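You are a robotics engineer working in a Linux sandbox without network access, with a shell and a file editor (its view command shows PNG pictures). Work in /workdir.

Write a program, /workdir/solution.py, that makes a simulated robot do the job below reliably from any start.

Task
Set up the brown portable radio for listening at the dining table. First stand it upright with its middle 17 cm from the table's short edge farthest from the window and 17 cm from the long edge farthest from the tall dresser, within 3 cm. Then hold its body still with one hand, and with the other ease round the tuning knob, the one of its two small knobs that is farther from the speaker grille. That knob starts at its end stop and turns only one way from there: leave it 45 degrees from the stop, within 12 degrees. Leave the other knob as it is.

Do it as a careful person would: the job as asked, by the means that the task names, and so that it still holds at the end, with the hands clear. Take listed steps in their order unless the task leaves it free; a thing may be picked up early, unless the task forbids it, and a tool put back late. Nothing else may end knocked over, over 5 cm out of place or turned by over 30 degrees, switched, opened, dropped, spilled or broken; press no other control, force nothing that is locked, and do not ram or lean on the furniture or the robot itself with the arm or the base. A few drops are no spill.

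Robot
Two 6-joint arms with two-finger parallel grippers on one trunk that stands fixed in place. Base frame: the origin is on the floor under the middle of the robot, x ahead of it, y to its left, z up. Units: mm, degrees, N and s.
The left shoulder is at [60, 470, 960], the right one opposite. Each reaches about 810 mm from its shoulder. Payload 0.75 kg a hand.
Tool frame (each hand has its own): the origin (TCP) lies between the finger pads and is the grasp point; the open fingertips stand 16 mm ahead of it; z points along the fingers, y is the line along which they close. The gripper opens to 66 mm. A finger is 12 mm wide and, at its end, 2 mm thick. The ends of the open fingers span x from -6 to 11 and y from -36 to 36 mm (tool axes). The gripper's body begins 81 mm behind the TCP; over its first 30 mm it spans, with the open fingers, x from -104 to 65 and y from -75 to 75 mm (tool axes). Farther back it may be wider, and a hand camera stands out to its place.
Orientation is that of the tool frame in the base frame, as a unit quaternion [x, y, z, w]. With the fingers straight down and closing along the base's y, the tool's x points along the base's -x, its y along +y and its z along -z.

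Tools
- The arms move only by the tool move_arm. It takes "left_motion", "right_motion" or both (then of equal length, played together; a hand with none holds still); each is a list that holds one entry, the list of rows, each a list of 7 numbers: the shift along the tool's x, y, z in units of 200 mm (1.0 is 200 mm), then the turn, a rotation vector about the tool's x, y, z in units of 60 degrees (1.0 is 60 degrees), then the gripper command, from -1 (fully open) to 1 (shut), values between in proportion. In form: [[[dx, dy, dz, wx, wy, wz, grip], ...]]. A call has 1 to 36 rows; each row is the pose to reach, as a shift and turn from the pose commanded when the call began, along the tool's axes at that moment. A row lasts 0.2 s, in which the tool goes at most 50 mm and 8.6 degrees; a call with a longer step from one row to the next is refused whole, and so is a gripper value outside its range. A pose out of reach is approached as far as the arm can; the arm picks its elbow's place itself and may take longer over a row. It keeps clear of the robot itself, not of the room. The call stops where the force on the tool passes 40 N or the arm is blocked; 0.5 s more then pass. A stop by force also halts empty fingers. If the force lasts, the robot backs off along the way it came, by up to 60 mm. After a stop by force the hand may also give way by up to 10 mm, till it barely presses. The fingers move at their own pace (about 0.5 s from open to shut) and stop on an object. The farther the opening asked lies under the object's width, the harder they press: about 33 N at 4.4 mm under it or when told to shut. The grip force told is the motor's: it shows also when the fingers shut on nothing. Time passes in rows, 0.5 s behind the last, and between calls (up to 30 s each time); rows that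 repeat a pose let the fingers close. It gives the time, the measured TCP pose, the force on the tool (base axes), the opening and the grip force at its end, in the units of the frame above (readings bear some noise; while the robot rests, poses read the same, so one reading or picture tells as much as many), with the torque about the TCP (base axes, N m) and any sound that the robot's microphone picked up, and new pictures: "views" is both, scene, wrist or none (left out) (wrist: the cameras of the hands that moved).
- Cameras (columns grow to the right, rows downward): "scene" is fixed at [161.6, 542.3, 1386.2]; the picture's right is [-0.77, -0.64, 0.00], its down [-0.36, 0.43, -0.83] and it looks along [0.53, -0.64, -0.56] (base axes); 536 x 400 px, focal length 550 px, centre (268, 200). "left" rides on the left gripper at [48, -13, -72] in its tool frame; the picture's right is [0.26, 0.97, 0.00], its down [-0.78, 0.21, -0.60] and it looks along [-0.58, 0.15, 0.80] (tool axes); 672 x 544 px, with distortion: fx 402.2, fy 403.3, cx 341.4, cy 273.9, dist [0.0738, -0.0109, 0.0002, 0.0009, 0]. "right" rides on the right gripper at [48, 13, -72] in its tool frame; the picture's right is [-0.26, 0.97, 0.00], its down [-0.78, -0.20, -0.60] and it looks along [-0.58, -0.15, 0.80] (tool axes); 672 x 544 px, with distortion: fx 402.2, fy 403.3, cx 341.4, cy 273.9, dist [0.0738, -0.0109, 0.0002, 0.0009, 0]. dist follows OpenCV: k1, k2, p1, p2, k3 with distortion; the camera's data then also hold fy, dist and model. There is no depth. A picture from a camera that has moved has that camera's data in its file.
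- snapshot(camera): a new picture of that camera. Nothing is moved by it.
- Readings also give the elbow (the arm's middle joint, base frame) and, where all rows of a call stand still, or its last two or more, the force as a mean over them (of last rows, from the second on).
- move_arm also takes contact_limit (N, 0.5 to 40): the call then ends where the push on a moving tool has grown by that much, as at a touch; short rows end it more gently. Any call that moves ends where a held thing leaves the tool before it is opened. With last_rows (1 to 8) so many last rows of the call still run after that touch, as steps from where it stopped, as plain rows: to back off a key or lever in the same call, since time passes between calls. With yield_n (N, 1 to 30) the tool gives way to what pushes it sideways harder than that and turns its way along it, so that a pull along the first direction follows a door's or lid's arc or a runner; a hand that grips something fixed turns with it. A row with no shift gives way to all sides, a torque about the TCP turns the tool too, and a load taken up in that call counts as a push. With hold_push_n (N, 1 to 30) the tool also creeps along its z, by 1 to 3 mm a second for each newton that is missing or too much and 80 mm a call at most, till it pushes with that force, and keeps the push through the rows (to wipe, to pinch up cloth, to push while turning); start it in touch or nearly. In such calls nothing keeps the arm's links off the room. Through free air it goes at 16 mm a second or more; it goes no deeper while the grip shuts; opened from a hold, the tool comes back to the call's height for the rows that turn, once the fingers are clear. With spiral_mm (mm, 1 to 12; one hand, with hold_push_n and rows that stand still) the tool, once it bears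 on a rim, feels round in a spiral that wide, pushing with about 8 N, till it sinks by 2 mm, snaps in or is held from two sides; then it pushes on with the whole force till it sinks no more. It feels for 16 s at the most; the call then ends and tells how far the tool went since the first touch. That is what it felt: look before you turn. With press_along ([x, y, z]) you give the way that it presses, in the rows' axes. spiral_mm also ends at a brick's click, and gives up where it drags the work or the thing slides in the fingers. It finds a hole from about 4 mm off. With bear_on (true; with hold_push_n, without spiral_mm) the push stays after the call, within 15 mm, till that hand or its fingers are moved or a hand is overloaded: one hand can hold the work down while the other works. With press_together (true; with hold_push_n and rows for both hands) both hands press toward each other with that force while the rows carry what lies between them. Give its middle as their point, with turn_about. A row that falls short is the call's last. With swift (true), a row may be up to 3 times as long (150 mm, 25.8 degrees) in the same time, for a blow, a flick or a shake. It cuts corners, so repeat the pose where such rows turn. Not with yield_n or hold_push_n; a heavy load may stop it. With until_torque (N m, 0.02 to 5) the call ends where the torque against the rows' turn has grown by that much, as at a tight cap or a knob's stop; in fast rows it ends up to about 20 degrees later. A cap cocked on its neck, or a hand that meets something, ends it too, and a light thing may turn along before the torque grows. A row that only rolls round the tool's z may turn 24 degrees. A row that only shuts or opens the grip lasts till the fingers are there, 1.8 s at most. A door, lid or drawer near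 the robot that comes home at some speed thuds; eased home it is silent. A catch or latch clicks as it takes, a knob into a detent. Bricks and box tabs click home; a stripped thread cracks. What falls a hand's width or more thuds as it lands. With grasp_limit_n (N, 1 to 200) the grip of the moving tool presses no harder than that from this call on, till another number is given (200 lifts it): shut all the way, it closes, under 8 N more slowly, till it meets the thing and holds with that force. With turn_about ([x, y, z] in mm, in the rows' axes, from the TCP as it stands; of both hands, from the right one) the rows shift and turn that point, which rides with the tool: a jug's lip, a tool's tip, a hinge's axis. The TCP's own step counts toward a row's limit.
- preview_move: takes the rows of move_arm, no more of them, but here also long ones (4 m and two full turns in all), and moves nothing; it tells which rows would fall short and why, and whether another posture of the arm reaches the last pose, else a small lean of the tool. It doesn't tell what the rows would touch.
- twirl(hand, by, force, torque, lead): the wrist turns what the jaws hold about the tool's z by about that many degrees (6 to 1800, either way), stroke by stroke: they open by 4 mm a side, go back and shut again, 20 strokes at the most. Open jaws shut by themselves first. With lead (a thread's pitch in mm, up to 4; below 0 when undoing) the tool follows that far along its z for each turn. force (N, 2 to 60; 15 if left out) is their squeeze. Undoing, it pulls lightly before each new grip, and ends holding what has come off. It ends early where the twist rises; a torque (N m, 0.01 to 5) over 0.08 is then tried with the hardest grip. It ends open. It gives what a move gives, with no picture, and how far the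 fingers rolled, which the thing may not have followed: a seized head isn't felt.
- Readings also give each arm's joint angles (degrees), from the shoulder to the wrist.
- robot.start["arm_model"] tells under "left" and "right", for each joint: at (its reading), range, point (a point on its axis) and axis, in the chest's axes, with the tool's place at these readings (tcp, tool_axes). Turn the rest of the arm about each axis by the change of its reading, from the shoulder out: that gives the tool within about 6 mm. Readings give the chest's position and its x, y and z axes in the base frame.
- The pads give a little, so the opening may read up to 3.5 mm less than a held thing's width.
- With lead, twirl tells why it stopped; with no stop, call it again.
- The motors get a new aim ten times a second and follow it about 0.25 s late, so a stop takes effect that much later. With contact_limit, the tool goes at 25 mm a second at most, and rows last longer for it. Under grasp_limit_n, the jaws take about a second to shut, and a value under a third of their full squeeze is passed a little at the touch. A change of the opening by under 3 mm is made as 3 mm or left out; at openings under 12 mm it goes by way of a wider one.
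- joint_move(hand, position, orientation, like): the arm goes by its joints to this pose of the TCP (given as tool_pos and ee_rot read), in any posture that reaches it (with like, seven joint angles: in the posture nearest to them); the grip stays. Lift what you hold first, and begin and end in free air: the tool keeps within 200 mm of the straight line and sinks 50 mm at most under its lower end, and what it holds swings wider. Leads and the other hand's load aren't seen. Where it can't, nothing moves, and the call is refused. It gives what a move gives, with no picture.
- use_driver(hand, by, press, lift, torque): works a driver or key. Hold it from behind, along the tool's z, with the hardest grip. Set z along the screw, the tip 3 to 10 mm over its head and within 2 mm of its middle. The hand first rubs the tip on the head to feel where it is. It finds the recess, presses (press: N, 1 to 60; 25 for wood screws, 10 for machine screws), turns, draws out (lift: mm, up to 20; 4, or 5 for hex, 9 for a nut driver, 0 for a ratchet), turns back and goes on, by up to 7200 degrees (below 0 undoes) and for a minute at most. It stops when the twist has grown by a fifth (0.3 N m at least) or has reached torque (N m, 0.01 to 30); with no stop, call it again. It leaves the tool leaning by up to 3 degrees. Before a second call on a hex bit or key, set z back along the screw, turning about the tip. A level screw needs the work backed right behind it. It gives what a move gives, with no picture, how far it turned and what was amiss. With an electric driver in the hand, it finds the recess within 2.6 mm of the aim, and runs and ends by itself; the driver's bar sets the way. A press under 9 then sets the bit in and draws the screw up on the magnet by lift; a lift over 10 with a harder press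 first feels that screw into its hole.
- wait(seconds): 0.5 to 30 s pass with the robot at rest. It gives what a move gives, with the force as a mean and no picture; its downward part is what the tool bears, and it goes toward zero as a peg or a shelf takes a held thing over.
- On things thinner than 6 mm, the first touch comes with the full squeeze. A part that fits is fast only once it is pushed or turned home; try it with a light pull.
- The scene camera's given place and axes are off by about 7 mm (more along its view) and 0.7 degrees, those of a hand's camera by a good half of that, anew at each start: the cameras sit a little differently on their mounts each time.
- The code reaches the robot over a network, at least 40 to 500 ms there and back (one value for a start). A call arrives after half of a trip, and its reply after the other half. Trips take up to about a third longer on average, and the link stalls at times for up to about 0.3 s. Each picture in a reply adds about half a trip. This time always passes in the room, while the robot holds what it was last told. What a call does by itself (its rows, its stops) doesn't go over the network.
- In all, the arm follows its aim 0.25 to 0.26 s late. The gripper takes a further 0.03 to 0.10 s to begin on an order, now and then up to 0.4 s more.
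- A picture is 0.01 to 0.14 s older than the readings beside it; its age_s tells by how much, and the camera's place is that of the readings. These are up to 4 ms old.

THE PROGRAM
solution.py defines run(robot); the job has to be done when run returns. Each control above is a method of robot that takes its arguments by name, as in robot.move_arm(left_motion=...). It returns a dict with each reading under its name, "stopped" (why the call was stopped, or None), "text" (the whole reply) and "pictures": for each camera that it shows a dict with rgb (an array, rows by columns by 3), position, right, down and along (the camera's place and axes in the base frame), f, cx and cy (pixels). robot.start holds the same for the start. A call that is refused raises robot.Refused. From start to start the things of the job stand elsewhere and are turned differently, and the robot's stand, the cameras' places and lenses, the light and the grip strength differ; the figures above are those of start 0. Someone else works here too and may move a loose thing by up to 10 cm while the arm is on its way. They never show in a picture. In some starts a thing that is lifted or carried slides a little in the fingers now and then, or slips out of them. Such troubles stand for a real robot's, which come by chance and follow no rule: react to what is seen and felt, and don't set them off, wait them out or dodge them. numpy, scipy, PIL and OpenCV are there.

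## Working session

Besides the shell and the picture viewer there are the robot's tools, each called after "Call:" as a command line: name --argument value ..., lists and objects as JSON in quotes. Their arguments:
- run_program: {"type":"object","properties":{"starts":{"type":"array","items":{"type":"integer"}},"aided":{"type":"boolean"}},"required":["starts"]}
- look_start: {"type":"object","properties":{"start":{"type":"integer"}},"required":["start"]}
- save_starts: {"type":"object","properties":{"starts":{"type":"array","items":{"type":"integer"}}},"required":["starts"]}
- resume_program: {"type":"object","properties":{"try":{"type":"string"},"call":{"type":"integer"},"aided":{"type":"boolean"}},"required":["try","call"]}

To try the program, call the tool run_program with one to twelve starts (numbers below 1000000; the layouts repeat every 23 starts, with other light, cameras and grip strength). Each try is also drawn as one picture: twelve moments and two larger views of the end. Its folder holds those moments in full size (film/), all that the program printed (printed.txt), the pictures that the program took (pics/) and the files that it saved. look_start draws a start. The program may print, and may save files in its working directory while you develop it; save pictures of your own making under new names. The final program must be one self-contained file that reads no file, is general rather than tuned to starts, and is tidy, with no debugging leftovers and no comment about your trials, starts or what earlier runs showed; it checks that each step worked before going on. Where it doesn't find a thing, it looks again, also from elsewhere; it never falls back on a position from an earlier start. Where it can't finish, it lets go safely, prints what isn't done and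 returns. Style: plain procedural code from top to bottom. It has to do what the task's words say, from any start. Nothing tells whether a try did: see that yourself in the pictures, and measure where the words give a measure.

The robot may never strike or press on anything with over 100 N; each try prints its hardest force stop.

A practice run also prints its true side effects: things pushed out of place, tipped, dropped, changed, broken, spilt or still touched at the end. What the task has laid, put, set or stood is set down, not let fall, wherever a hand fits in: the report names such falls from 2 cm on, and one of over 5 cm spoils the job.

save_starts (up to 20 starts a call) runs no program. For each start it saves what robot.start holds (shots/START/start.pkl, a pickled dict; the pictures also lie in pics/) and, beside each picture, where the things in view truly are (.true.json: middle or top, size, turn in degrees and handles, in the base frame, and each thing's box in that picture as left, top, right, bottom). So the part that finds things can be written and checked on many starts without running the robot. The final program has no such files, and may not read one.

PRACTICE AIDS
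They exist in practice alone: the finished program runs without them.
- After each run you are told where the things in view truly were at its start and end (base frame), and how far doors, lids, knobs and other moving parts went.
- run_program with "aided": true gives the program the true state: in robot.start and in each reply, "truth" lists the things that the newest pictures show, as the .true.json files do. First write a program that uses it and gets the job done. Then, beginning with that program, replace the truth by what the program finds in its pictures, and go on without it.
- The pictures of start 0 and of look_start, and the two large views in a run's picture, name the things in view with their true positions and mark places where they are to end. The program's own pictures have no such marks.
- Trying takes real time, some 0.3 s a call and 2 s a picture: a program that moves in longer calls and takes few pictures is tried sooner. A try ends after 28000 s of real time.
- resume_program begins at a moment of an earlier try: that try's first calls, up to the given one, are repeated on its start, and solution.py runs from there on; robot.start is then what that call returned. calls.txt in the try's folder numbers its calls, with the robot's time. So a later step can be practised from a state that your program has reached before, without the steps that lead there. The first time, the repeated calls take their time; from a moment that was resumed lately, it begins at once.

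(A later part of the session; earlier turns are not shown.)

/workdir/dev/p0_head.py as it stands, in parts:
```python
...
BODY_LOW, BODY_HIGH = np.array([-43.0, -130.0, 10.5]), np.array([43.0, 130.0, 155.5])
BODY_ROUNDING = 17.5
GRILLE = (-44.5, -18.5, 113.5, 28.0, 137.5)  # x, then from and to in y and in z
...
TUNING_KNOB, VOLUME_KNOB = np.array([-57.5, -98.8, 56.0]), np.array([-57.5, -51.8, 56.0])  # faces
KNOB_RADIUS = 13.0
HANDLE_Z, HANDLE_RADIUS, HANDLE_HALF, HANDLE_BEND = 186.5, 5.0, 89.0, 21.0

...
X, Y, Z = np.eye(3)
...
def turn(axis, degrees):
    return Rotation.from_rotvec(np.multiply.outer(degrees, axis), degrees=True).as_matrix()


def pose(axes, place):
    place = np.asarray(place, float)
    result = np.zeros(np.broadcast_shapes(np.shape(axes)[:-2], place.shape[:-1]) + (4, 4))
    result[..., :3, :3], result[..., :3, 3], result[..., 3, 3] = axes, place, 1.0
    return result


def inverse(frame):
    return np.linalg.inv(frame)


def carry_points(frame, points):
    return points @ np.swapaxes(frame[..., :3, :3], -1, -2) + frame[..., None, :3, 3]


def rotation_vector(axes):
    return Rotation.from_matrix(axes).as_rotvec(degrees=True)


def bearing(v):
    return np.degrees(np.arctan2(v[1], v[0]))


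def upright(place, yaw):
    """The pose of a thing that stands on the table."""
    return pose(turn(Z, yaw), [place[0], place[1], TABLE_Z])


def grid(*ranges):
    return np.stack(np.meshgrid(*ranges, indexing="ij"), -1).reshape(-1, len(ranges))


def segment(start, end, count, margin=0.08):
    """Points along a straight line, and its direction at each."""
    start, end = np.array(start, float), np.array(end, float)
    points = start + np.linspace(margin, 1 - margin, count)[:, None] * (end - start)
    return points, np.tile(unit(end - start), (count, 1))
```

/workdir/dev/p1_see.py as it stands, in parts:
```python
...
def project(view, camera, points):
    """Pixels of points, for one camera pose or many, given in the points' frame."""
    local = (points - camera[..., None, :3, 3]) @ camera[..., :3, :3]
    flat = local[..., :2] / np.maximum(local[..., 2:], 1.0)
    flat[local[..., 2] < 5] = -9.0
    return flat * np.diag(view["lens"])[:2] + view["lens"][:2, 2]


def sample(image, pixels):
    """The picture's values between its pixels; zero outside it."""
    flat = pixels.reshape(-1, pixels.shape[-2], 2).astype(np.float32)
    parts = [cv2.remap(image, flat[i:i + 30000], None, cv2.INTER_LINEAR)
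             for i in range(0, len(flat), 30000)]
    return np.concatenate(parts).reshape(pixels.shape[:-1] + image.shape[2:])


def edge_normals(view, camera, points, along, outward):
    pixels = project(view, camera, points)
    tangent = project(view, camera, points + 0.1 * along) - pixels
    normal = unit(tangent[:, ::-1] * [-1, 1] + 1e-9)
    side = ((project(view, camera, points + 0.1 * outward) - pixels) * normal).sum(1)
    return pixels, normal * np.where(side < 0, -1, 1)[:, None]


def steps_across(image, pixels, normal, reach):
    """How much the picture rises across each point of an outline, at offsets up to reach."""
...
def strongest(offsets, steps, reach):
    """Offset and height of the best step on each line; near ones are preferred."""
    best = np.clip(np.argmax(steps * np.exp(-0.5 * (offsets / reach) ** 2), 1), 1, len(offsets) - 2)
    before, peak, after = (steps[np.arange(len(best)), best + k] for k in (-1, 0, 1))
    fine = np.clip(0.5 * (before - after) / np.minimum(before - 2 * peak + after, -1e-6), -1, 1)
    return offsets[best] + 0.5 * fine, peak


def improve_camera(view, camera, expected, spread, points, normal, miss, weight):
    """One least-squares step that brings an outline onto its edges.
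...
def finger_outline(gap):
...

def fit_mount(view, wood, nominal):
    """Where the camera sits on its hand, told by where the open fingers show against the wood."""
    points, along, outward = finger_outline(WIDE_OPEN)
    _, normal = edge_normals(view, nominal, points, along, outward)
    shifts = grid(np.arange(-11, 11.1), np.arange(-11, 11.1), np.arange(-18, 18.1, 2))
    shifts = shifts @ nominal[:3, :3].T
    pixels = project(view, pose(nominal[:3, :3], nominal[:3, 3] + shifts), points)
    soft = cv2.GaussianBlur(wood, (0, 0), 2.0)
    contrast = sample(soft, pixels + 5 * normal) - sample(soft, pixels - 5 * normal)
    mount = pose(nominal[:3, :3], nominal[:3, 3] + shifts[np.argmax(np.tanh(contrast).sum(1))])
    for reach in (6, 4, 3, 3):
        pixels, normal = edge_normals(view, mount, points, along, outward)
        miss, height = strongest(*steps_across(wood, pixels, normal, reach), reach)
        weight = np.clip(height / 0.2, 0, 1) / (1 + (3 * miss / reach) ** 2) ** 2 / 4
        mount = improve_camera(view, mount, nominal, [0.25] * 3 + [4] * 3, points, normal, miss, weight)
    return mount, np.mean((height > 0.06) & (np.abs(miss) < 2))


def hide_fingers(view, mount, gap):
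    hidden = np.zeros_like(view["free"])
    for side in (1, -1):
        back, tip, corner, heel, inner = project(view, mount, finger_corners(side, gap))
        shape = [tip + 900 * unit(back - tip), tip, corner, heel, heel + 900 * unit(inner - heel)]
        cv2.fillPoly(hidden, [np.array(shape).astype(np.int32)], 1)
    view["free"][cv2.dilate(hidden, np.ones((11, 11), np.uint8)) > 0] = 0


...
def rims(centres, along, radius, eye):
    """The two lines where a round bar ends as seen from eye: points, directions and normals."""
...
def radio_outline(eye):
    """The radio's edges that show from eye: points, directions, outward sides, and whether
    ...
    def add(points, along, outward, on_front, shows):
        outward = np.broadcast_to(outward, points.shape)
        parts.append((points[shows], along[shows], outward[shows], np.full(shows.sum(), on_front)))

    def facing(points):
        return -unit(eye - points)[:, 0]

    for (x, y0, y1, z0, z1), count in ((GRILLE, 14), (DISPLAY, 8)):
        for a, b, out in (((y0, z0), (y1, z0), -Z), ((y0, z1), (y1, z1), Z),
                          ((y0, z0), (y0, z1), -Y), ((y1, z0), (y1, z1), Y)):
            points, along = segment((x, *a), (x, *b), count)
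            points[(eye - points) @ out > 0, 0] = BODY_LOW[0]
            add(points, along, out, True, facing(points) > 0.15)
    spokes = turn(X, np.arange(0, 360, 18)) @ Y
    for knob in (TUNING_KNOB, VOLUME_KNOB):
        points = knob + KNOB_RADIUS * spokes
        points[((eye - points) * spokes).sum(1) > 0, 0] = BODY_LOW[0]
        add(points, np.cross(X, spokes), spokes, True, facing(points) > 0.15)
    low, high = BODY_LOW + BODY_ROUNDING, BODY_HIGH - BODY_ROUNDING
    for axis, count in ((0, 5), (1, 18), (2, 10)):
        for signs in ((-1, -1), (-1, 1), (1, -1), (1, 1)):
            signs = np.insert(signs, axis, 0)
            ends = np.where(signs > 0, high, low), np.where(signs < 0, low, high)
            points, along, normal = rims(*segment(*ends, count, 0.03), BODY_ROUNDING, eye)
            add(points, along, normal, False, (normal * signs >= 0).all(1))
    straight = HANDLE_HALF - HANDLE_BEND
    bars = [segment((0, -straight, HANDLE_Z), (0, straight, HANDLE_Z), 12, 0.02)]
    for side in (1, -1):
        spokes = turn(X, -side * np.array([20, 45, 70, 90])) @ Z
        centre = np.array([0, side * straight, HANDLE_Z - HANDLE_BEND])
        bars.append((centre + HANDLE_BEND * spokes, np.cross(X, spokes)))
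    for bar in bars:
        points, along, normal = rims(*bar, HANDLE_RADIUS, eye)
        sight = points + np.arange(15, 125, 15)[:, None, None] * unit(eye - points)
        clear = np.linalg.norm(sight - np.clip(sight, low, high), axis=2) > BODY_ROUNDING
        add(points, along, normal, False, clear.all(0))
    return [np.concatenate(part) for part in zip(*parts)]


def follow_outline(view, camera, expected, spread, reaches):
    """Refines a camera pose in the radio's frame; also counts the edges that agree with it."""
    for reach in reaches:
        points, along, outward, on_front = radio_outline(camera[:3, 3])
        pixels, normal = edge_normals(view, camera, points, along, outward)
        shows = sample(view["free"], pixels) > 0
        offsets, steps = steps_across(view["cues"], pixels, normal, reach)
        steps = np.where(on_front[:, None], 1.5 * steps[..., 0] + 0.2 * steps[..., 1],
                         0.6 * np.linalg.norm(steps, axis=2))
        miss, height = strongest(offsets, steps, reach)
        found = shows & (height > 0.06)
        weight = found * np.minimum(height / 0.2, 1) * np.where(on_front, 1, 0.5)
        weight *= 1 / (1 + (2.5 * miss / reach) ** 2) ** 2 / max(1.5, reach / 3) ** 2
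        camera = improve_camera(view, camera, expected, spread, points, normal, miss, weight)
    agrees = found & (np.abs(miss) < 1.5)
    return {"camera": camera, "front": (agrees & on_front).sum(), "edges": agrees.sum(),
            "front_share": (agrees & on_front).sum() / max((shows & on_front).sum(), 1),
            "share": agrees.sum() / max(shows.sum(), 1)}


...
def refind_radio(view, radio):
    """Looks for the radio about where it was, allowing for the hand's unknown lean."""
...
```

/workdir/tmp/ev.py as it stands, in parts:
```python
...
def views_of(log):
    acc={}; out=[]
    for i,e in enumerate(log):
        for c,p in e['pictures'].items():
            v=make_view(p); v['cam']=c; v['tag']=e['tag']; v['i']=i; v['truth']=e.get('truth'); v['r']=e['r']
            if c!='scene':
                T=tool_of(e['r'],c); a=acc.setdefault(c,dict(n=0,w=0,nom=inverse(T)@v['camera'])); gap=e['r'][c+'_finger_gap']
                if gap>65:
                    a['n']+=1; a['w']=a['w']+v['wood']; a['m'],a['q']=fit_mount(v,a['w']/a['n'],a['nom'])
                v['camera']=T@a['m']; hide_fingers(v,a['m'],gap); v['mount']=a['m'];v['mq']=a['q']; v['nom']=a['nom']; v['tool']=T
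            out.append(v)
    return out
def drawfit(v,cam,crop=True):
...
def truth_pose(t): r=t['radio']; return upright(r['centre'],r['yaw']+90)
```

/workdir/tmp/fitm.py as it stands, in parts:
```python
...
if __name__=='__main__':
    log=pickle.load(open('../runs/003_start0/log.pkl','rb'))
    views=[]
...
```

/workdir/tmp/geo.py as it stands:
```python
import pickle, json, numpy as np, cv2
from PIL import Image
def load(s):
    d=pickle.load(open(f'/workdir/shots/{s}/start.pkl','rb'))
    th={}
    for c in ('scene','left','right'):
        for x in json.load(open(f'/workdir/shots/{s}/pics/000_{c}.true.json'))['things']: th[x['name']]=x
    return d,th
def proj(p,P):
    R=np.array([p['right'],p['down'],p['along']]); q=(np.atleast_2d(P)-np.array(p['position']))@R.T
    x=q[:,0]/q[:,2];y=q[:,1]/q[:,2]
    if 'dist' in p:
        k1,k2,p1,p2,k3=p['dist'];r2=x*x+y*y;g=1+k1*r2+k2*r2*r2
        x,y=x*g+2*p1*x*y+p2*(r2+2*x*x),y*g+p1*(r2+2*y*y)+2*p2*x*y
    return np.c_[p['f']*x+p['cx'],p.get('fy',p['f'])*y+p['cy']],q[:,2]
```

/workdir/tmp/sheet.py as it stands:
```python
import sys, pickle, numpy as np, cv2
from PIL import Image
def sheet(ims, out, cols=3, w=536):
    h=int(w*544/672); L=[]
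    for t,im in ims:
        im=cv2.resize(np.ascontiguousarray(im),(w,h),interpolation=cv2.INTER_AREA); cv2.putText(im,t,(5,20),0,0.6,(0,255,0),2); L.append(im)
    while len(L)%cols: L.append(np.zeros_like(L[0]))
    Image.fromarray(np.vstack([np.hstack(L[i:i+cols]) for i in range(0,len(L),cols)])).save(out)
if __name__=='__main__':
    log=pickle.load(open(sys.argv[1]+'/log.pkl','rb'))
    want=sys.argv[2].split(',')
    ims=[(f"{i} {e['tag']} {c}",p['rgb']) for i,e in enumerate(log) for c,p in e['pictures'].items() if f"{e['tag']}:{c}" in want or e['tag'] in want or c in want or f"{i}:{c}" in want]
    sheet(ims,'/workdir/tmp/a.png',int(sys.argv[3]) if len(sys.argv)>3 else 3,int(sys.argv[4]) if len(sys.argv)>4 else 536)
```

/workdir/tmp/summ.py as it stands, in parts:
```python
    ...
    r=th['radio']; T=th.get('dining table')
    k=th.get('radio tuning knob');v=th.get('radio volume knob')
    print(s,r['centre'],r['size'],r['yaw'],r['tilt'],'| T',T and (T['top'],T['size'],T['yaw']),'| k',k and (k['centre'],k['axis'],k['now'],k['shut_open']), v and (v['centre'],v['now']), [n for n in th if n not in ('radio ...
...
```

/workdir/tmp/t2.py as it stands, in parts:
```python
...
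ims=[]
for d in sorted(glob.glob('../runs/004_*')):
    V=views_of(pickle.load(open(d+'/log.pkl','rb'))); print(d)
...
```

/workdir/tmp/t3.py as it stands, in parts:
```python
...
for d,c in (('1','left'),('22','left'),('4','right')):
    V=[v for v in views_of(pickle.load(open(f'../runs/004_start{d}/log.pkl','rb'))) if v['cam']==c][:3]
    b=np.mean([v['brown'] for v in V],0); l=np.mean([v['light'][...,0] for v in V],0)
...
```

View /workdir/tmp/a.png

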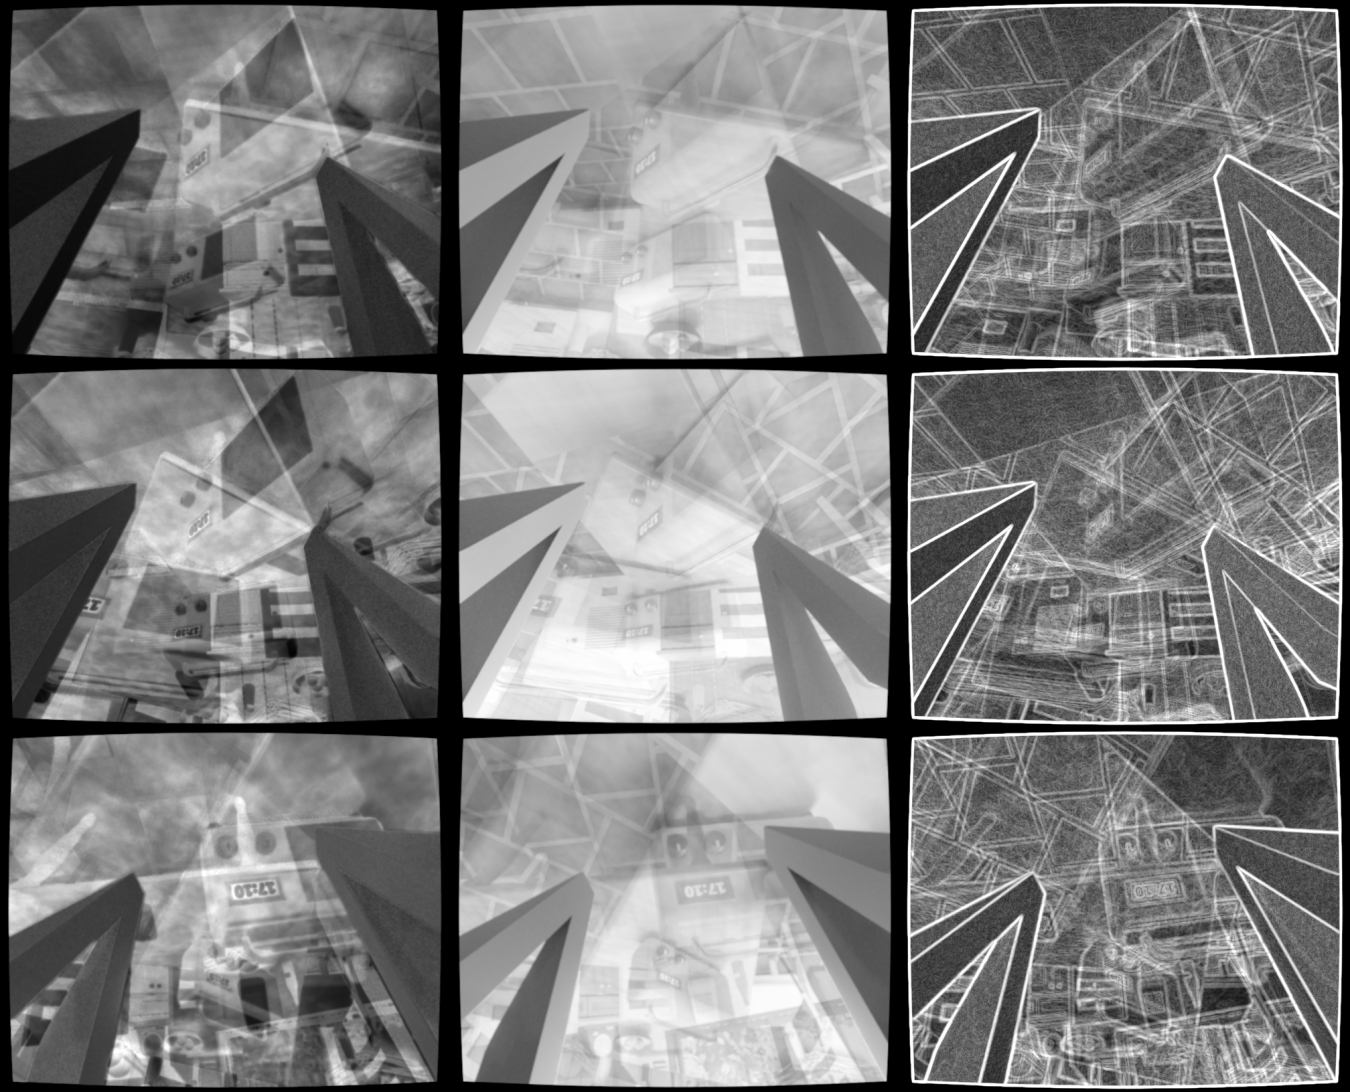

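```bash
cd /workdir; python3 - <<'E'
s=open('dev/p1_see.py').read()
a=s.index('def fit_mount'); b=s.index('def hide_fingers')
s=s[:a]+'''def fit_mount(view, cues, nominal):
    """Where the camera sits on its hand, from where the grey fingers show in its mean picture."""
    points, along, outward = finger_outline(WIDE_OPEN)
    _, normal = edge_normals(view, nominal, points, along, outward)
    shifts = grid(np.arange(-11, 11.1), np.arange(-11, 11.1), np.arange(-18, 18.1, 2))
    shifts = shifts @ nominal[:3, :3].T
    pixels = project(view, pose(nominal[:3, :3], nominal[:3, 3] + shifts), points)
    brown = cv2.GaussianBlur(cues[..., 0], (0, 0), 1.5)
    contrast = sample(brown, pixels + 4 * normal) - sample(brown, pixels - 4 * normal)
    mount = pose(nominal[:3, :3], nominal[:3, 3] + shifts[np.argmax(np.tanh(contrast / 0.2).sum(1))])
    for reach in (6, 4, 3, 3):
        pixels, normal = edge_normals(view, mount, points, along, outward)
        offsets, steps = steps_across(cues, pixels, normal, reach)
        miss, height = strongest(offsets, np.linalg.norm(steps, axis=2), reach)
        weight = np.minimum(height / 0.3, 1) / (1 + (3 * miss / reach) ** 2) ** 2 / 4
        mount = improve_camera(view, mount, nominal, [0.25] * 3 + [4] * 3, points, normal, miss, weight)
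    return mount, np.mean((height > 0.1) & (np.abs(miss) < 2))


'''+s[b:]
open('dev/p1_see.py','w').write(s)
s=open('tmp/ev.py').read().replace("a['w']+v['wood']","a['w']+v['cues']"); open('tmp/ev.py','w').write(s)
E
cd tmp; cat > cal.py <<'E'
import ev
from ev import *
np.set_printoptions(precision=1,suppress=True,linewidth=200)
VS=[]
for d in sorted(glob.glob('../runs/004_*'))+['../runs/003_start0']:
    V=views_of(pickle.load(open(d+'/log.pkl','rb')))
    for c in HANDS:
        W=[v for v in V if v['cam']==c]; print(d[-2:],c,[(W[k]['mount'][:3,3]-W[k]['nom'][:3,3]).round(1).tolist()+[round(W[k]['mq'],2).item()] for k in (0,1,2,-1)])
    for v in V:
        if v['tag'].startswith('gap') or v['tag'] in('f','pre2','pre3','start','top2','away') or (v['cam']=='scene' and v['tag']!='survey'): continue
        T=truth_pose(v['truth']); fit=refind_radio(v,T)
        if fit['sure']: v['fit']=fit['camera']; v['true']=inverse(T)@v['camera']; v['name']=d[-2:]+v['tag']+v['cam']; VS.append(v)
print(len(VS))
names='hx z0 z1 r gx gy0 gy1 gz0 gz1 dx dy0 dy1 dz0 dz1 kx ky1 kr hz hr hl hb'.split()
x=np.array([43,10.5,155.5,17.5,44.5,-18.5,113.5,28,137.5,43,-109,-42.5,99,131,57.5,-51.8,13,186.5,5,89,21.])
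def setp(x):
    m=dict(zip(names,x))
    ev.BODY_LOW=np.array([-m['hx'],-130,m['z0']]);ev.BODY_HIGH=np.array([m['hx'],130,m['z1']]);ev.BODY_ROUNDING=m['r']
    ev.GRILLE=(-m['gx'],m['gy0'],m['gy1'],m['gz0'],m['gz1']);ev.DISPLAY=(-m['dx'],m['dy0'],m['dy1'],m['dz0'],m['dz1'])
    ev.TUNING_KNOB=np.array([-m['kx'],-98.8,56]);ev.VOLUME_KNOB=np.array([-m['kx'],m['ky1'],56]);ev.KNOB_RADIUS=m['kr']
    ev.HANDLE_Z,ev.HANDLE_RADIUS,ev.HANDLE_HALF,ev.HANDLE_BEND=m['hz'],m['hr'],m['hl'],m['hb']
for it,reach in enumerate((5,5,5,4,4,4,3,3,3,3,3,3)):
    A=np.eye(len(x))*0.3; b=np.zeros(len(x)); sh=[]
    for v in VS:
        setp(x); sp=[.7,.7,.7,8,8,8] if v['cam']=='scene' else [4,4,4,15,15,10]
        f=follow_outline(v,v['fit'],v['true'],sp,[reach+1,reach]); cam=v['fit']=f['camera']; sh.append((f['front_share'],f['share']))
        P,D,O,F=radio_outline(cam[:3,3]); px,n=edge_normals(v,cam,P,D,O); shows=sample(v['free'],px)>0
        off,st=steps_across(v['cues'],px,n,reach); st=np.where(F[:,None],1.5*st[...,0]+.2*st[...,1],.6*np.linalg.norm(st,axis=2)); miss,h=strongest(off,st,reach)
        w=shows*(h>.06)*np.minimum(h/.2,1)/(1+(2*miss/reach)**2)**2/2
        J=[]
        for k in range(len(x)):
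            y=x.copy(); y[k]+=1e-4; setp(y); Q=radio_outline(cam[:3,3])[0]
            J.append(((project(v,cam,Q)-px)*n).sum(1)/1e-4 if len(Q)==len(P) else np.zeros(len(P)))
        for k in range(6):
            e=np.zeros(6); e[k]=1e-4; c2=pose(Rotation.from_rotvec(e[:3],degrees=True).as_matrix()@cam[:3,:3],cam[:3,3]+e[3:]); J.append(((project(v,c2,P)-px)*n).sum(1)/1e-4)
        J=np.array(J).T; J[~shows]=0; H=J.T*w@J; g=J.T@(w*miss); N=len(x); Pp=np.diag(1/np.square(sp))
        away=np.r_[rotation_vector(cam[:3,:3]@v['true'][:3,:3].T),cam[:3,3]-v['true'][:3,3]]
        Hi=np.linalg.inv(H[N:,N:]+Pp); A+=H[:N,:N]-H[:N,N:]@Hi@H[N:,:N]; b+=g[:N]-H[:N,N:]@Hi@(g[N:]-Pp@away)
    x=x+1.5*np.linalg.solve(A,b)
    if it%3==2: print(np.mean(sh,0).round(3).tolist(),dict(zip(names,x.round(1).tolist())))
setp(x)
for v in VS:
    if v['name'][:2] in('t4','t8'): print(v['name'],rotation_vector(v['fit'][:3,:3]@v['true'][:3,:3].T),v['fit'][:3,3]-v['true'][:3,3])
sheet([(v['name'],drawfit(v,v['fit'])) for v in VS if v['name'] in ('t4pre1left','t4k1right','t4k3right','t8pre1left','t0sideright','t0front3right')],'a.png',3,536)
E
time python3 cal.py
```

```text
t1 left [[-1.1, -2.3, 2.9, 0.99], [-1.0, -2.4, 2.9, 1.0], [-1.0, -2.4, 2.9, 1.0], [-1.0, -2.4, 2.9, 1.0]]
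t1 right [[1.2, 2.0, -5.1, 0.95], [1.2, 2.0, -5.0, 0.89], [1.2, 2.0, -5.1, 0.97], [1.1, 2.1, -4.9, 1.0]]
15 left [[-2.2, -0.3, -0.6, 0.91], [-2.2, -0.3, -0.5, 0.92], [-2.1, -0.4, -0.6, 0.97], [-2.2, -0.3, -0.4, 1.0]]
15 right [[-1.5, -3.2, 2.4, 1.0], [-1.5, -3.2, 2.5, 0.99], [-1.5, -3.2, 2.5, 1.0], [-1.5, -3.3, 2.5, 1.0]]
16 left [[-3.2, 5.7, 2.0, 0.99], [-3.2, 5.7, 2.0, 0.97], [-3.1, 5.7, 2.1, 0.99], [-3.0, 5.6, 2.2, 0.93]]
16 right [[6.0, 2.2, -9.1, 0.96], [5.9, 2.2, -9.0, 0.99], [5.9, 2.3, -9.0, 0.99], [6.5, 2.1, -5.8, 0.5]]
22 left [[4.4, 0.1, -0.3, 0.96], [4.6, 0.0, -0.1, 0.96], [4.6, 0.1, -0.1, 0.99], [4.6, -0.0, -0.1, 1.0]]
22 right [[2.4, -4.2, -2.9, 1.0], [2.4, -4.3, -3.2, 0.97], [2.3, -4.2, -2.7, 0.97], [2.6, -4.3, -2.4, 0.8]]
t4 left [[-6.3, -2.7, 10.1, 0.63], [3.0, -1.6, -11.2, 0.54], [-1.2, -0.6, 1.3, 1.0], [-1.2, -0.7, 1.3, 1.0]]
t4 right [[-0.9, -0.5, -3.6, 0.97], [-1.1, -0.1, -3.0, 1.0], [-1.1, -0.3, -2.8, 0.99], [-0.1, -0.2, -1.4, 0.38]]
t8 left [[-0.8, 2.8, -3.1, 0.96], [-0.8, 2.8, -3.0, 0.99], [-0.8, 2.8, -3.0, 1.0], [-0.8, 2.8, -3.0, 1.0]]
t8 right [[3.9, -4.2, -5.0, 0.96], [3.6, -4.2, -4.1, 0.92], [3.6, -4.1, -4.2, 1.0], [4.8, -4.4, -1.0, 0.49]]
t0 left [[-1.3, -4.2, -2.2, 0.92], [-1.3, -4.2, -2.2, 1.0], [-1.3, -4.3, -2.2, 0.99], [-1.3, -4.2, -2.3, 1.0]]
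t0 right [[3.3, -0.6, -7.3, 0.99], [3.3, -0.7, -7.2, 1.0], [3.3, -0.7, -7.2, 1.0], [3.2, -0.6, -6.9, 1.0]]
66
[0.886, 0.775] {'hx': 44.6, 'z0': 8.5, 'z1': 155.9, 'r': 22.1, 'gx': 45.1, 'gy0': -18.3, 'gy1': 113.1, 'gz0': 27.3, 'gz1': 137.8, 'dx': 42.2, 'dy0': -108.6, 'dy1': -41.5, 'dz0': 99.0, 'dz1': 131.6, 'kx': 56.5, 'ky1': -51.1, 'kr': 13.2, 'hz': 185.3, 'hr': 4.2, 'hl': 88.5, 'hb': 19.2}
[0.891, 0.797] {'hx': 44.5, 'z0': 8.5, 'z1': 155.9, 'r': 22.0, 'gx': 45.1, 'gy0': -18.4, 'gy1': 112.9, 'gz0': 27.4, 'gz1': 137.9, 'dx': 41.9, 'dy0': -108.6, 'dy1': -41.6, 'dz0': 99.0, 'dz1': 131.6, 'kx': 56.3, 'ky1': -51.2, 'kr': 13.2, 'hz': 185.6, 'hr': 3.9, 'hl': 88.7, 'hb': 20.0}
[0.894, 0.816] {'hx': 44.4, 'z0': 8.5, 'z1': 155.7, 'r': 21.9, 'gx': 45.2, 'gy0': -18.5, 'gy1': 112.7, 'gz0': 27.5, 'gz1': 137.8, 'dx': 42.2, 'dy0': -108.6, 'dy1': -41.9, 'dz0': 98.9, 'dz1': 131.4, 'kx': 56.3, 'ky1': -51.2, 'kr': 13.2, 'hz': 185.6, 'hr': 3.8, 'hl': 88.9, 'hb': 20.9}
[0.893, 0.821] {'hx': 44.3, 'z0': 8.6, 'z1': 155.6, 'r': 21.7, 'gx': 45.2, 'gy0': -18.5, 'gy1': 112.6, 'gz0': 27.6, 'gz1': 137.8, 'dx': 42.3, 'dy0': -108.6, 'dy1': -42.0, 'dz0': 98.9, 'dz1': 131.4, 'kx': 56.2, 'ky1': -51.2, 'kr': 13.2, 'hz': 185.6, 'hr': 3.7, 'hl': 89.0, 'hb': 21.2}
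t4surveyscene [ 0.1 -0.1  0.3] [-2.5  5.3  1.3]
t4surveyright [ 2.5 -1.5  0.1] [-13.1  -2.4  -0.6]
t4surveyleft [-2.3  3.8 -0.6] [ 1.   5.  -8.8]
t4pre0left [-3.6  1.3  0.8] [-2.7  0.8 -1. ]
t4pre1left [-3.1 -0.3  1.8] [-0.8  2.9  2.2]
t4k0right [ 2.2 -0.9  2. ] [-12.6   1.8   2.3]
t4k1right [1.4 1.4 2.7] [-11.2   4.    4.3]
t4k2right [1.6 1.  3.2] [-11.6   4.7   3.7]
t4k3right [ 1.3 -0.5  4. ] [-13.1   4.1   0.2]
t4k4right [0.2 2.  0.9] [-17.2   9.5   2.2]
t8surveyscene [ 0.3 -0.  -0.2] [6.1 0.2 0.2]
t8surveyright [ 2.2 -2.  -0.3] [-9.1  2.  -1.7]
t8surveyleft [-0.9  3.2  4.4] [-3.7  6.5  0.2]
t8pre0left [-4.8  3.   4.9] [-2.6 -1.9 -3.6]
t8pre1left [-5.2  0.5  4.3] [-20.2  23.4  10.7]
t8k0right [ 2.2 -1.8  0.7] [-9.8  5.1 -1.3]
t8k1right [1.7 0.1 1.4] [-9.5  7.8  3.4]
t8k2right [ 1.6 -0.8  1.7] [-10.8   6.4   4.1]
t8k3right [ 1.6 -0.6  1.3] [-11.1   8.1   5. ]
t8k4right [1.1 0.6 1.1] [-14.6   8.5   4.9]
real	1m3.082s
user	1m1.038s
sys	0m2.203s
```

View /workdir/tmp/a.png

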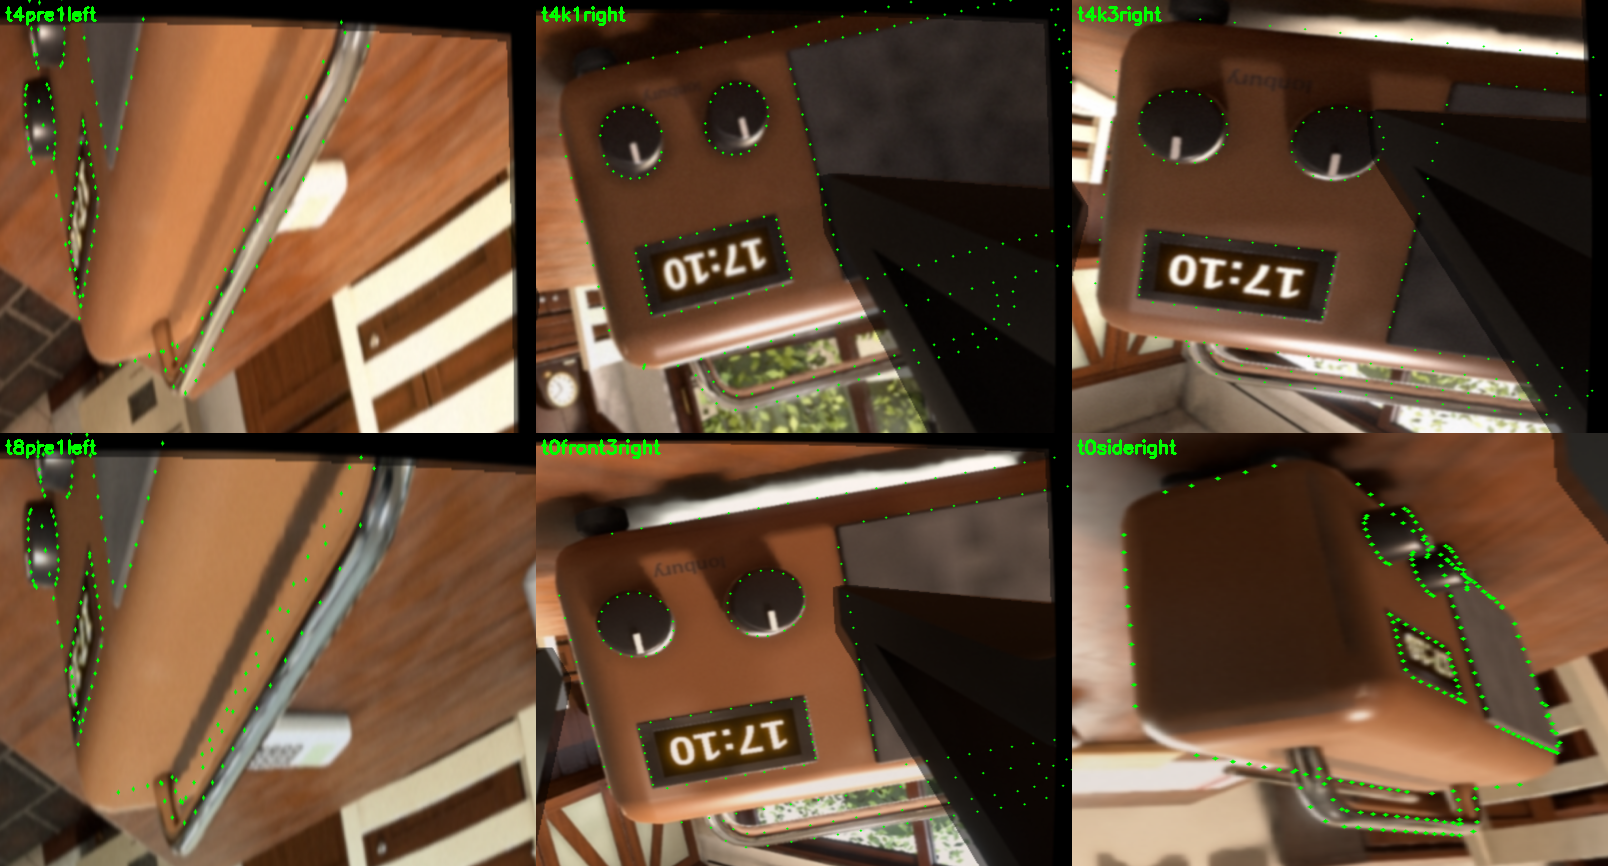

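```bash
cd /workdir; python3 - <<'E'
s=open('dev/p1_see.py').read()
a=s.index('    straight = HANDLE_HALF'); b=s.index('    return [np.concatenate(part) for part in zip(*parts)]\n\n\ndef follow')
s=s[:a]+'''    bar = segment((0, -HANDLE_HALF, HANDLE_Z), (0, HANDLE_HALF, HANDLE_Z), 14, 0.02)
    points, along, normal = rims(*bar, HANDLE_RADIUS, eye)
    add(points, along, normal, False, (normal[:, 2] > 0) & (eye[2] > BODY_HIGH[2]))
'''+s[b:]
s=s.replace("points[(eye - points) @ out > 0, 0] = BODY_LOW[0]","points[(eye - points) @ out > 0, 0] = FRONT_X")
s=s.replace("""        points = knob + KNOB_RADIUS * spokes
        points[((eye - points) * spokes).sum(1) > 0, 0] = BODY_LOW[0]
""","""        foot = np.array([FRONT_X, *knob[1:]]) + KNOB_FOOT_RADIUS * spokes
        foot_shows = ((eye - foot) * spokes).sum(1, keepdims=True) > 0
        points = np.where(foot_shows, foot, knob + KNOB_RADIUS * spokes)
""")
open('dev/p1_see.py','w').write(s)
s=open('dev/p0_head.py').read()
s=s.replace("KNOB_RADIUS = 13.0","KNOB_RADIUS, KNOB_FOOT_RADIUS = 12.7, 13.5").replace("BODY_ROUNDING = 17.5","BODY_ROUNDING = 21.0\nFRONT_X = -42.5")
s=s.replace("HANDLE_Z, HANDLE_RADIUS, HANDLE_HALF, HANDLE_BEND = 186.5, 5.0, 89.0, 21.0","HANDLE_Z, HANDLE_RADIUS, HANDLE_HALF = 185.5, 5.0, 68.0  # its straight part")
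open('dev/p0_head.py','w').write(s)
s=open('tmp/ev.py').read().replace("if gap>65:","if gap>65 and not (a['n']>=2 and a['q']>0.93):"); open('tmp/ev.py','w').write(s)
s=open('tmp/cal.py').read()
s=s.replace("kr hz hr hl hb'","kr hz fx kr2'").replace("x=np.array([43,10.5,155.5,17.5,44.5,-18.5,113.5,28,137.5,43,-109,-42.5,99,131,57.5,-51.8,13,186.5,5,89,21.])","x=np.array([43,9,155.5,20,45,-18.5,113,27.5,137.8,43,-108.6,-42,99,131.4,58,-51.5,12.7,185.5,42.5,13.5])")
s=s.replace("ev.HANDLE_Z,ev.HANDLE_RADIUS,ev.HANDLE_HALF,ev.HANDLE_BEND=m['hz'],m['hr'],m['hl'],m['hb']","ev.HANDLE_Z=m['hz'];ev.FRONT_X=-m['fx'];ev.KNOB_FOOT_RADIUS=m['kr2']")
s=s.replace("'pre2','pre3'","'pre1','pre2','pre3'").replace("; print(d[-2:],c,","; (d[-2:],c,").replace("if v['name'][:2] in('t4','t8')","if v['name'][:2] in('t4',)")
open('tmp/cal.py','w').write(s)
E
cat > dev/p2_table.py <<'E'

# ---------------------------------------------------------------- finding the table's corner

def table_top(view, camera, radio, points):
    """How much like wood the picture is at points of the table's plane, and whether they show."""
    shows = view["free"].copy()
    box = carry_points(radio, grid([-65, 50], [-137, 137], [0, HANDLE_Z + 10]))
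    hull = cv2.convexHull(project(view, camera, box).clip(-5000, 5000).astype(np.int32))
    cv2.fillConvexPoly(shows, hull, 0)
    pixels = project(view, camera, points.reshape(-1, 3)).reshape(points.shape[:-1] + (2,))
    return sample(view["wood"], pixels), sample(shows, pixels).astype(np.float32)


def corner_search(sights, radio):
    """The corner that best parts wood from floor. Its x and y axes run along the table's edges."""
    cell = 5.0
    ticks = np.arange(-560, 400, cell)
    plane = np.c_[grid(ticks, ticks), np.zeros(len(ticks) ** 2)]
    best = (-np.inf, None)
    for yaw in np.arange(-75, -14, 2.5):
        frame = upright(radio[:3, 3], yaw)
        points = carry_points(frame, plane).reshape(len(ticks), len(ticks), 3)
        edges = np.zeros((2,) + points.shape[:2])
        for view, camera in sights:
            wood, shows = table_top(view, camera, radio, points)
            for k, (w, s) in enumerate(((wood, shows), (wood.T, shows.T))):
                inside, outside = (np.median([np.roll(w, -n * way, 1) for n in (1, 2, 3, 5, 7)], 0)
                                   for way in (1, -1))
                step = np.tanh((inside - outside) / 0.5) * s * np.roll(s, 5, 1) * np.roll(s, -5, 1)
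                total = np.cumsum(step[::-1], 0)[::-1]
                total[:-90] -= total[90:]
                total[15:] -= np.maximum(np.cumsum(step, 0)[15:] - np.cumsum(step, 0)[:-15], 0)
                edges[k] += total.T if k else total
        score = np.sqrt(np.maximum(edges, 0)).sum(0) * (ticks[:, None] < -20) * (ticks < -20)
        i, j = np.unravel_index(np.argmax(score), score.shape)
        if score[i, j] > best[0]:
            best = (score[i, j], upright(points[i, j], yaw))
    return best[1]


def find_corner(sights, radio):
    """The table's near corner from (view, camera pose) pairs, or None if an edge is not clear."""
    corner = corner_search(sights, radio)
    lengths = np.arange(15, 450, 8.0)
    for reach in (16, 10, 6):
        offsets = np.arange(-reach - 8, reach + 8.1)
        slopes, misses, weights, counts = [], [], [], np.zeros(2)
        for view, camera in sights:
            for k, (along, inward) in enumerate(((X, Y), (Y, X))):
                lines = lengths[:, None, None] * along + offsets[:, None] * inward
                wood, shows = table_top(view, camera, radio, carry_points(corner, lines))
                wood = cv2.blur(wood, (1, 3))
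                sums = cv2.blur(wood, (7, 1))
                steps = sums[:, 12:-4] - sums[:, 4:-12]
                miss, height = strongest(offsets[8:-8], steps, reach)
                good = (shows.min(1) > 0) & (height > 0.12)
                counts[k] += np.sum(good & (np.abs(miss) < 5))
                slopes.append(np.c_[np.tile(inward[:2], (len(lengths), 1)), lengths * (1 - 2 * k)])
                misses.append(miss)
                weights.append(good * np.minimum(height / 0.5, 1) / (1 + (miss / reach) ** 2))
        slope, miss, weight = (np.concatenate(part) for part in (slopes, misses, weights))
        step = np.linalg.solve(slope.T * weight @ slope + np.diag([1, 1, 1e4]), slope.T @ (weight * miss))
        corner = corner @ pose(turn(Z, np.degrees(step[2])), [step[0], step[1], 0])
    return corner if counts.min() >= 15 else None


def level(radio):
    """The nearest pose in which the radio stands upright on the table."""
    return upright(carry_points(radio, 90 * Z[None])[0], bearing(radio[:3, 1]) - 90)

E
cd tmp; python3 cal.py
```

```text
60
[0.917, 0.863] {'hx': 43.8, 'z0': 8.9, 'z1': 156.4, 'r': 20.9, 'gx': 45.1, 'gy0': -18.4, 'gy1': 113.5, 'gz0': 27.4, 'gz1': 137.8, 'dx': 42.8, 'dy0': -108.6, 'dy1': -41.1, 'dz0': 99.1, 'dz1': 131.8, 'kx': 56.3, 'ky1': -51.1, 'kr': 13.4, 'hz': 183.4, 'fx': 45.2, 'kr2': 13.3}
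[0.918, 0.872] {'hx': 44.0, 'z0': 8.8, 'z1': 156.5, 'r': 21.6, 'gx': 45.1, 'gy0': -18.4, 'gy1': 113.4, 'gz0': 27.5, 'gz1': 137.7, 'dx': 43.0, 'dy0': -108.6, 'dy1': -41.2, 'dz0': 99.1, 'dz1': 131.7, 'kx': 56.2, 'ky1': -51.1, 'kr': 13.4, 'hz': 183.1, 'fx': 45.2, 'kr2': 13.3}
[0.917, 0.877] {'hx': 44.1, 'z0': 8.7, 'z1': 156.6, 'r': 22.1, 'gx': 45.1, 'gy0': -18.3, 'gy1': 113.3, 'gz0': 27.5, 'gz1': 137.7, 'dx': 43.2, 'dy0': -108.6, 'dy1': -41.3, 'dz0': 99.1, 'dz1': 131.7, 'kx': 56.0, 'ky1': -51.1, 'kr': 13.4, 'hz': 182.9, 'fx': 45.0, 'kr2': 13.2}
[0.917, 0.876] {'hx': 44.1, 'z0': 8.6, 'z1': 156.5, 'r': 22.2, 'gx': 45.2, 'gy0': -18.3, 'gy1': 113.3, 'gz0': 27.5, 'gz1': 137.7, 'dx': 43.2, 'dy0': -108.6, 'dy1': -41.3, 'dz0': 99.1, 'dz1': 131.6, 'kx': 56.1, 'ky1': -51.1, 'kr': 13.4, 'hz': 182.7, 'fx': 45.0, 'kr2': 13.2}
t4surveyscene [ 0.  -0.3  0.2] [-4.   6.9 -1. ]
t4surveyright [ 2.4 -1.7  0.1] [-13.6  -0.8  -2.2]
t4surveyleft [-2.3  3.2 -0.6] [ -3.7   5.8 -11.8]
t4pre0left [-4.   1.   0.6] [-3.1  3.1 -4.1]
t4k0right [ 2.1 -1.5  1.9] [-15.    2.3  -0.6]
t4k1right [1.4 0.2 2.7] [-15.9   3.9  -0.8]
t4k2right [1.9 1.3 3.8] [-11.9   2.5   3.1]
t4k3right [ 1.4 -0.   3.5] [-13.7   4.6  -0. ]
t4k4right [0.4 1.4 1.5] [-17.    8.5  -1.1]
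```

```bash
cd /workdir/tmp; python3 - <<'E'
from geo import *
A=[]
for s in range(40):
    d,th=load(s); c=np.array(th['radio']['centre']); k=th['radio tuning knob']; v=th['radio volume knob']
    A.append(np.r_[k['centre']-c,k['pivot']-c,k['handles'][0]-c,v['centre']-c])
print(np.mean(A,0).round(2))
s=open('cal.py').read()
s=s.replace("A=np.eye(len(x))*0.3;","A=np.diag([1e6 if n in('hx','kx','ky1','fx') else .3 for n in names]);")
s=s.replace("58,-51.5,12.7,185.5,42.5,13.5]","59,-52.1,12.7,184,43,13.5]")
s=s.replace("('t4pre1left','t4k1right','t4k3right','t8pre1left','t0sideright','t0front3right')],'a.png',3,536)","('t4k1right','t8k3right','t0sideright','t8pre0left')],'a.png',2,760)")
open('cal.py','w').write(s)
E
python3 cal.py
```

```text
[-51.32 -98.7  -40.   -43.   -98.7  -40.   -52.92 -98.7  -40.   -51.32
 -52.02 -40.  ]
60
[0.869, 0.825] {'hx': 43.0, 'z0': 8.4, 'z1': 154.8, 'r': 19.6, 'gx': 44.7, 'gy0': -18.3, 'gy1': 112.9, 'gz0': 26.8, 'gz1': 136.5, 'dx': 42.5, 'dy0': -108.7, 'dy1': -42.0, 'dz0': 98.5, 'dz1': 130.5, 'kx': 59.0, 'ky1': -52.1, 'kr': 12.8, 'hz': 182.8, 'fx': 43.0, 'kr2': 12.2}
[0.874, 0.836] {'hx': 43.0, 'z0': 8.5, 'z1': 155.0, 'r': 19.7, 'gx': 44.6, 'gy0': -18.4, 'gy1': 112.7, 'gz0': 26.9, 'gz1': 136.6, 'dx': 42.7, 'dy0': -108.6, 'dy1': -42.1, 'dz0': 98.5, 'dz1': 130.5, 'kx': 59.0, 'ky1': -52.1, 'kr': 12.8, 'hz': 183.1, 'fx': 43.0, 'kr2': 12.2}
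[0.871, 0.839] {'hx': 43.0, 'z0': 8.5, 'z1': 155.0, 'r': 20.0, 'gx': 44.5, 'gy0': -18.4, 'gy1': 112.5, 'gz0': 27.0, 'gz1': 136.5, 'dx': 43.1, 'dy0': -108.6, 'dy1': -42.3, 'dz0': 98.5, 'dz1': 130.4, 'kx': 59.0, 'ky1': -52.1, 'kr': 12.8, 'hz': 183.1, 'fx': 43.0, 'kr2': 12.2}
[0.871, 0.842] {'hx': 43.0, 'z0': 8.5, 'z1': 155.0, 'r': 20.0, 'gx': 44.5, 'gy0': -18.4, 'gy1': 112.5, 'gz0': 27.0, 'gz1': 136.5, 'dx': 43.2, 'dy0': -108.5, 'dy1': -42.4, 'dz0': 98.6, 'dz1': 130.4, 'kx': 59.0, 'ky1': -52.1, 'kr': 12.8, 'hz': 183.1, 'fx': 43.0, 'kr2': 12.2}
t4surveyscene [ 0.1 -0.2  0.3] [-2.4  5.5  0.4]
t4surveyright [ 2.4 -1.6  0.3] [-9.8 -2.7 -2.6]
t4surveyleft [-2.4  3.7 -0.6] [  1.    5.4 -10. ]
t4pre0left [-3.7  1.3  0.8] [-2.2  1.6 -2.1]
t4k0right [ 2.2 -1.1  1.9] [-12.3   2.   -0.1]
t4k1right [1.4 0.7 2.4] [-13.5   4.9   0.2]
t4k2right [1.8 1.5 3.5] [-10.7   2.7   3.3]
t4k3right [1.4 0.9 3.6] [-12.8   4.1   2.1]
t4k4right [0.4 2.3 1.1] [-15.3   9.6   1.3]
```

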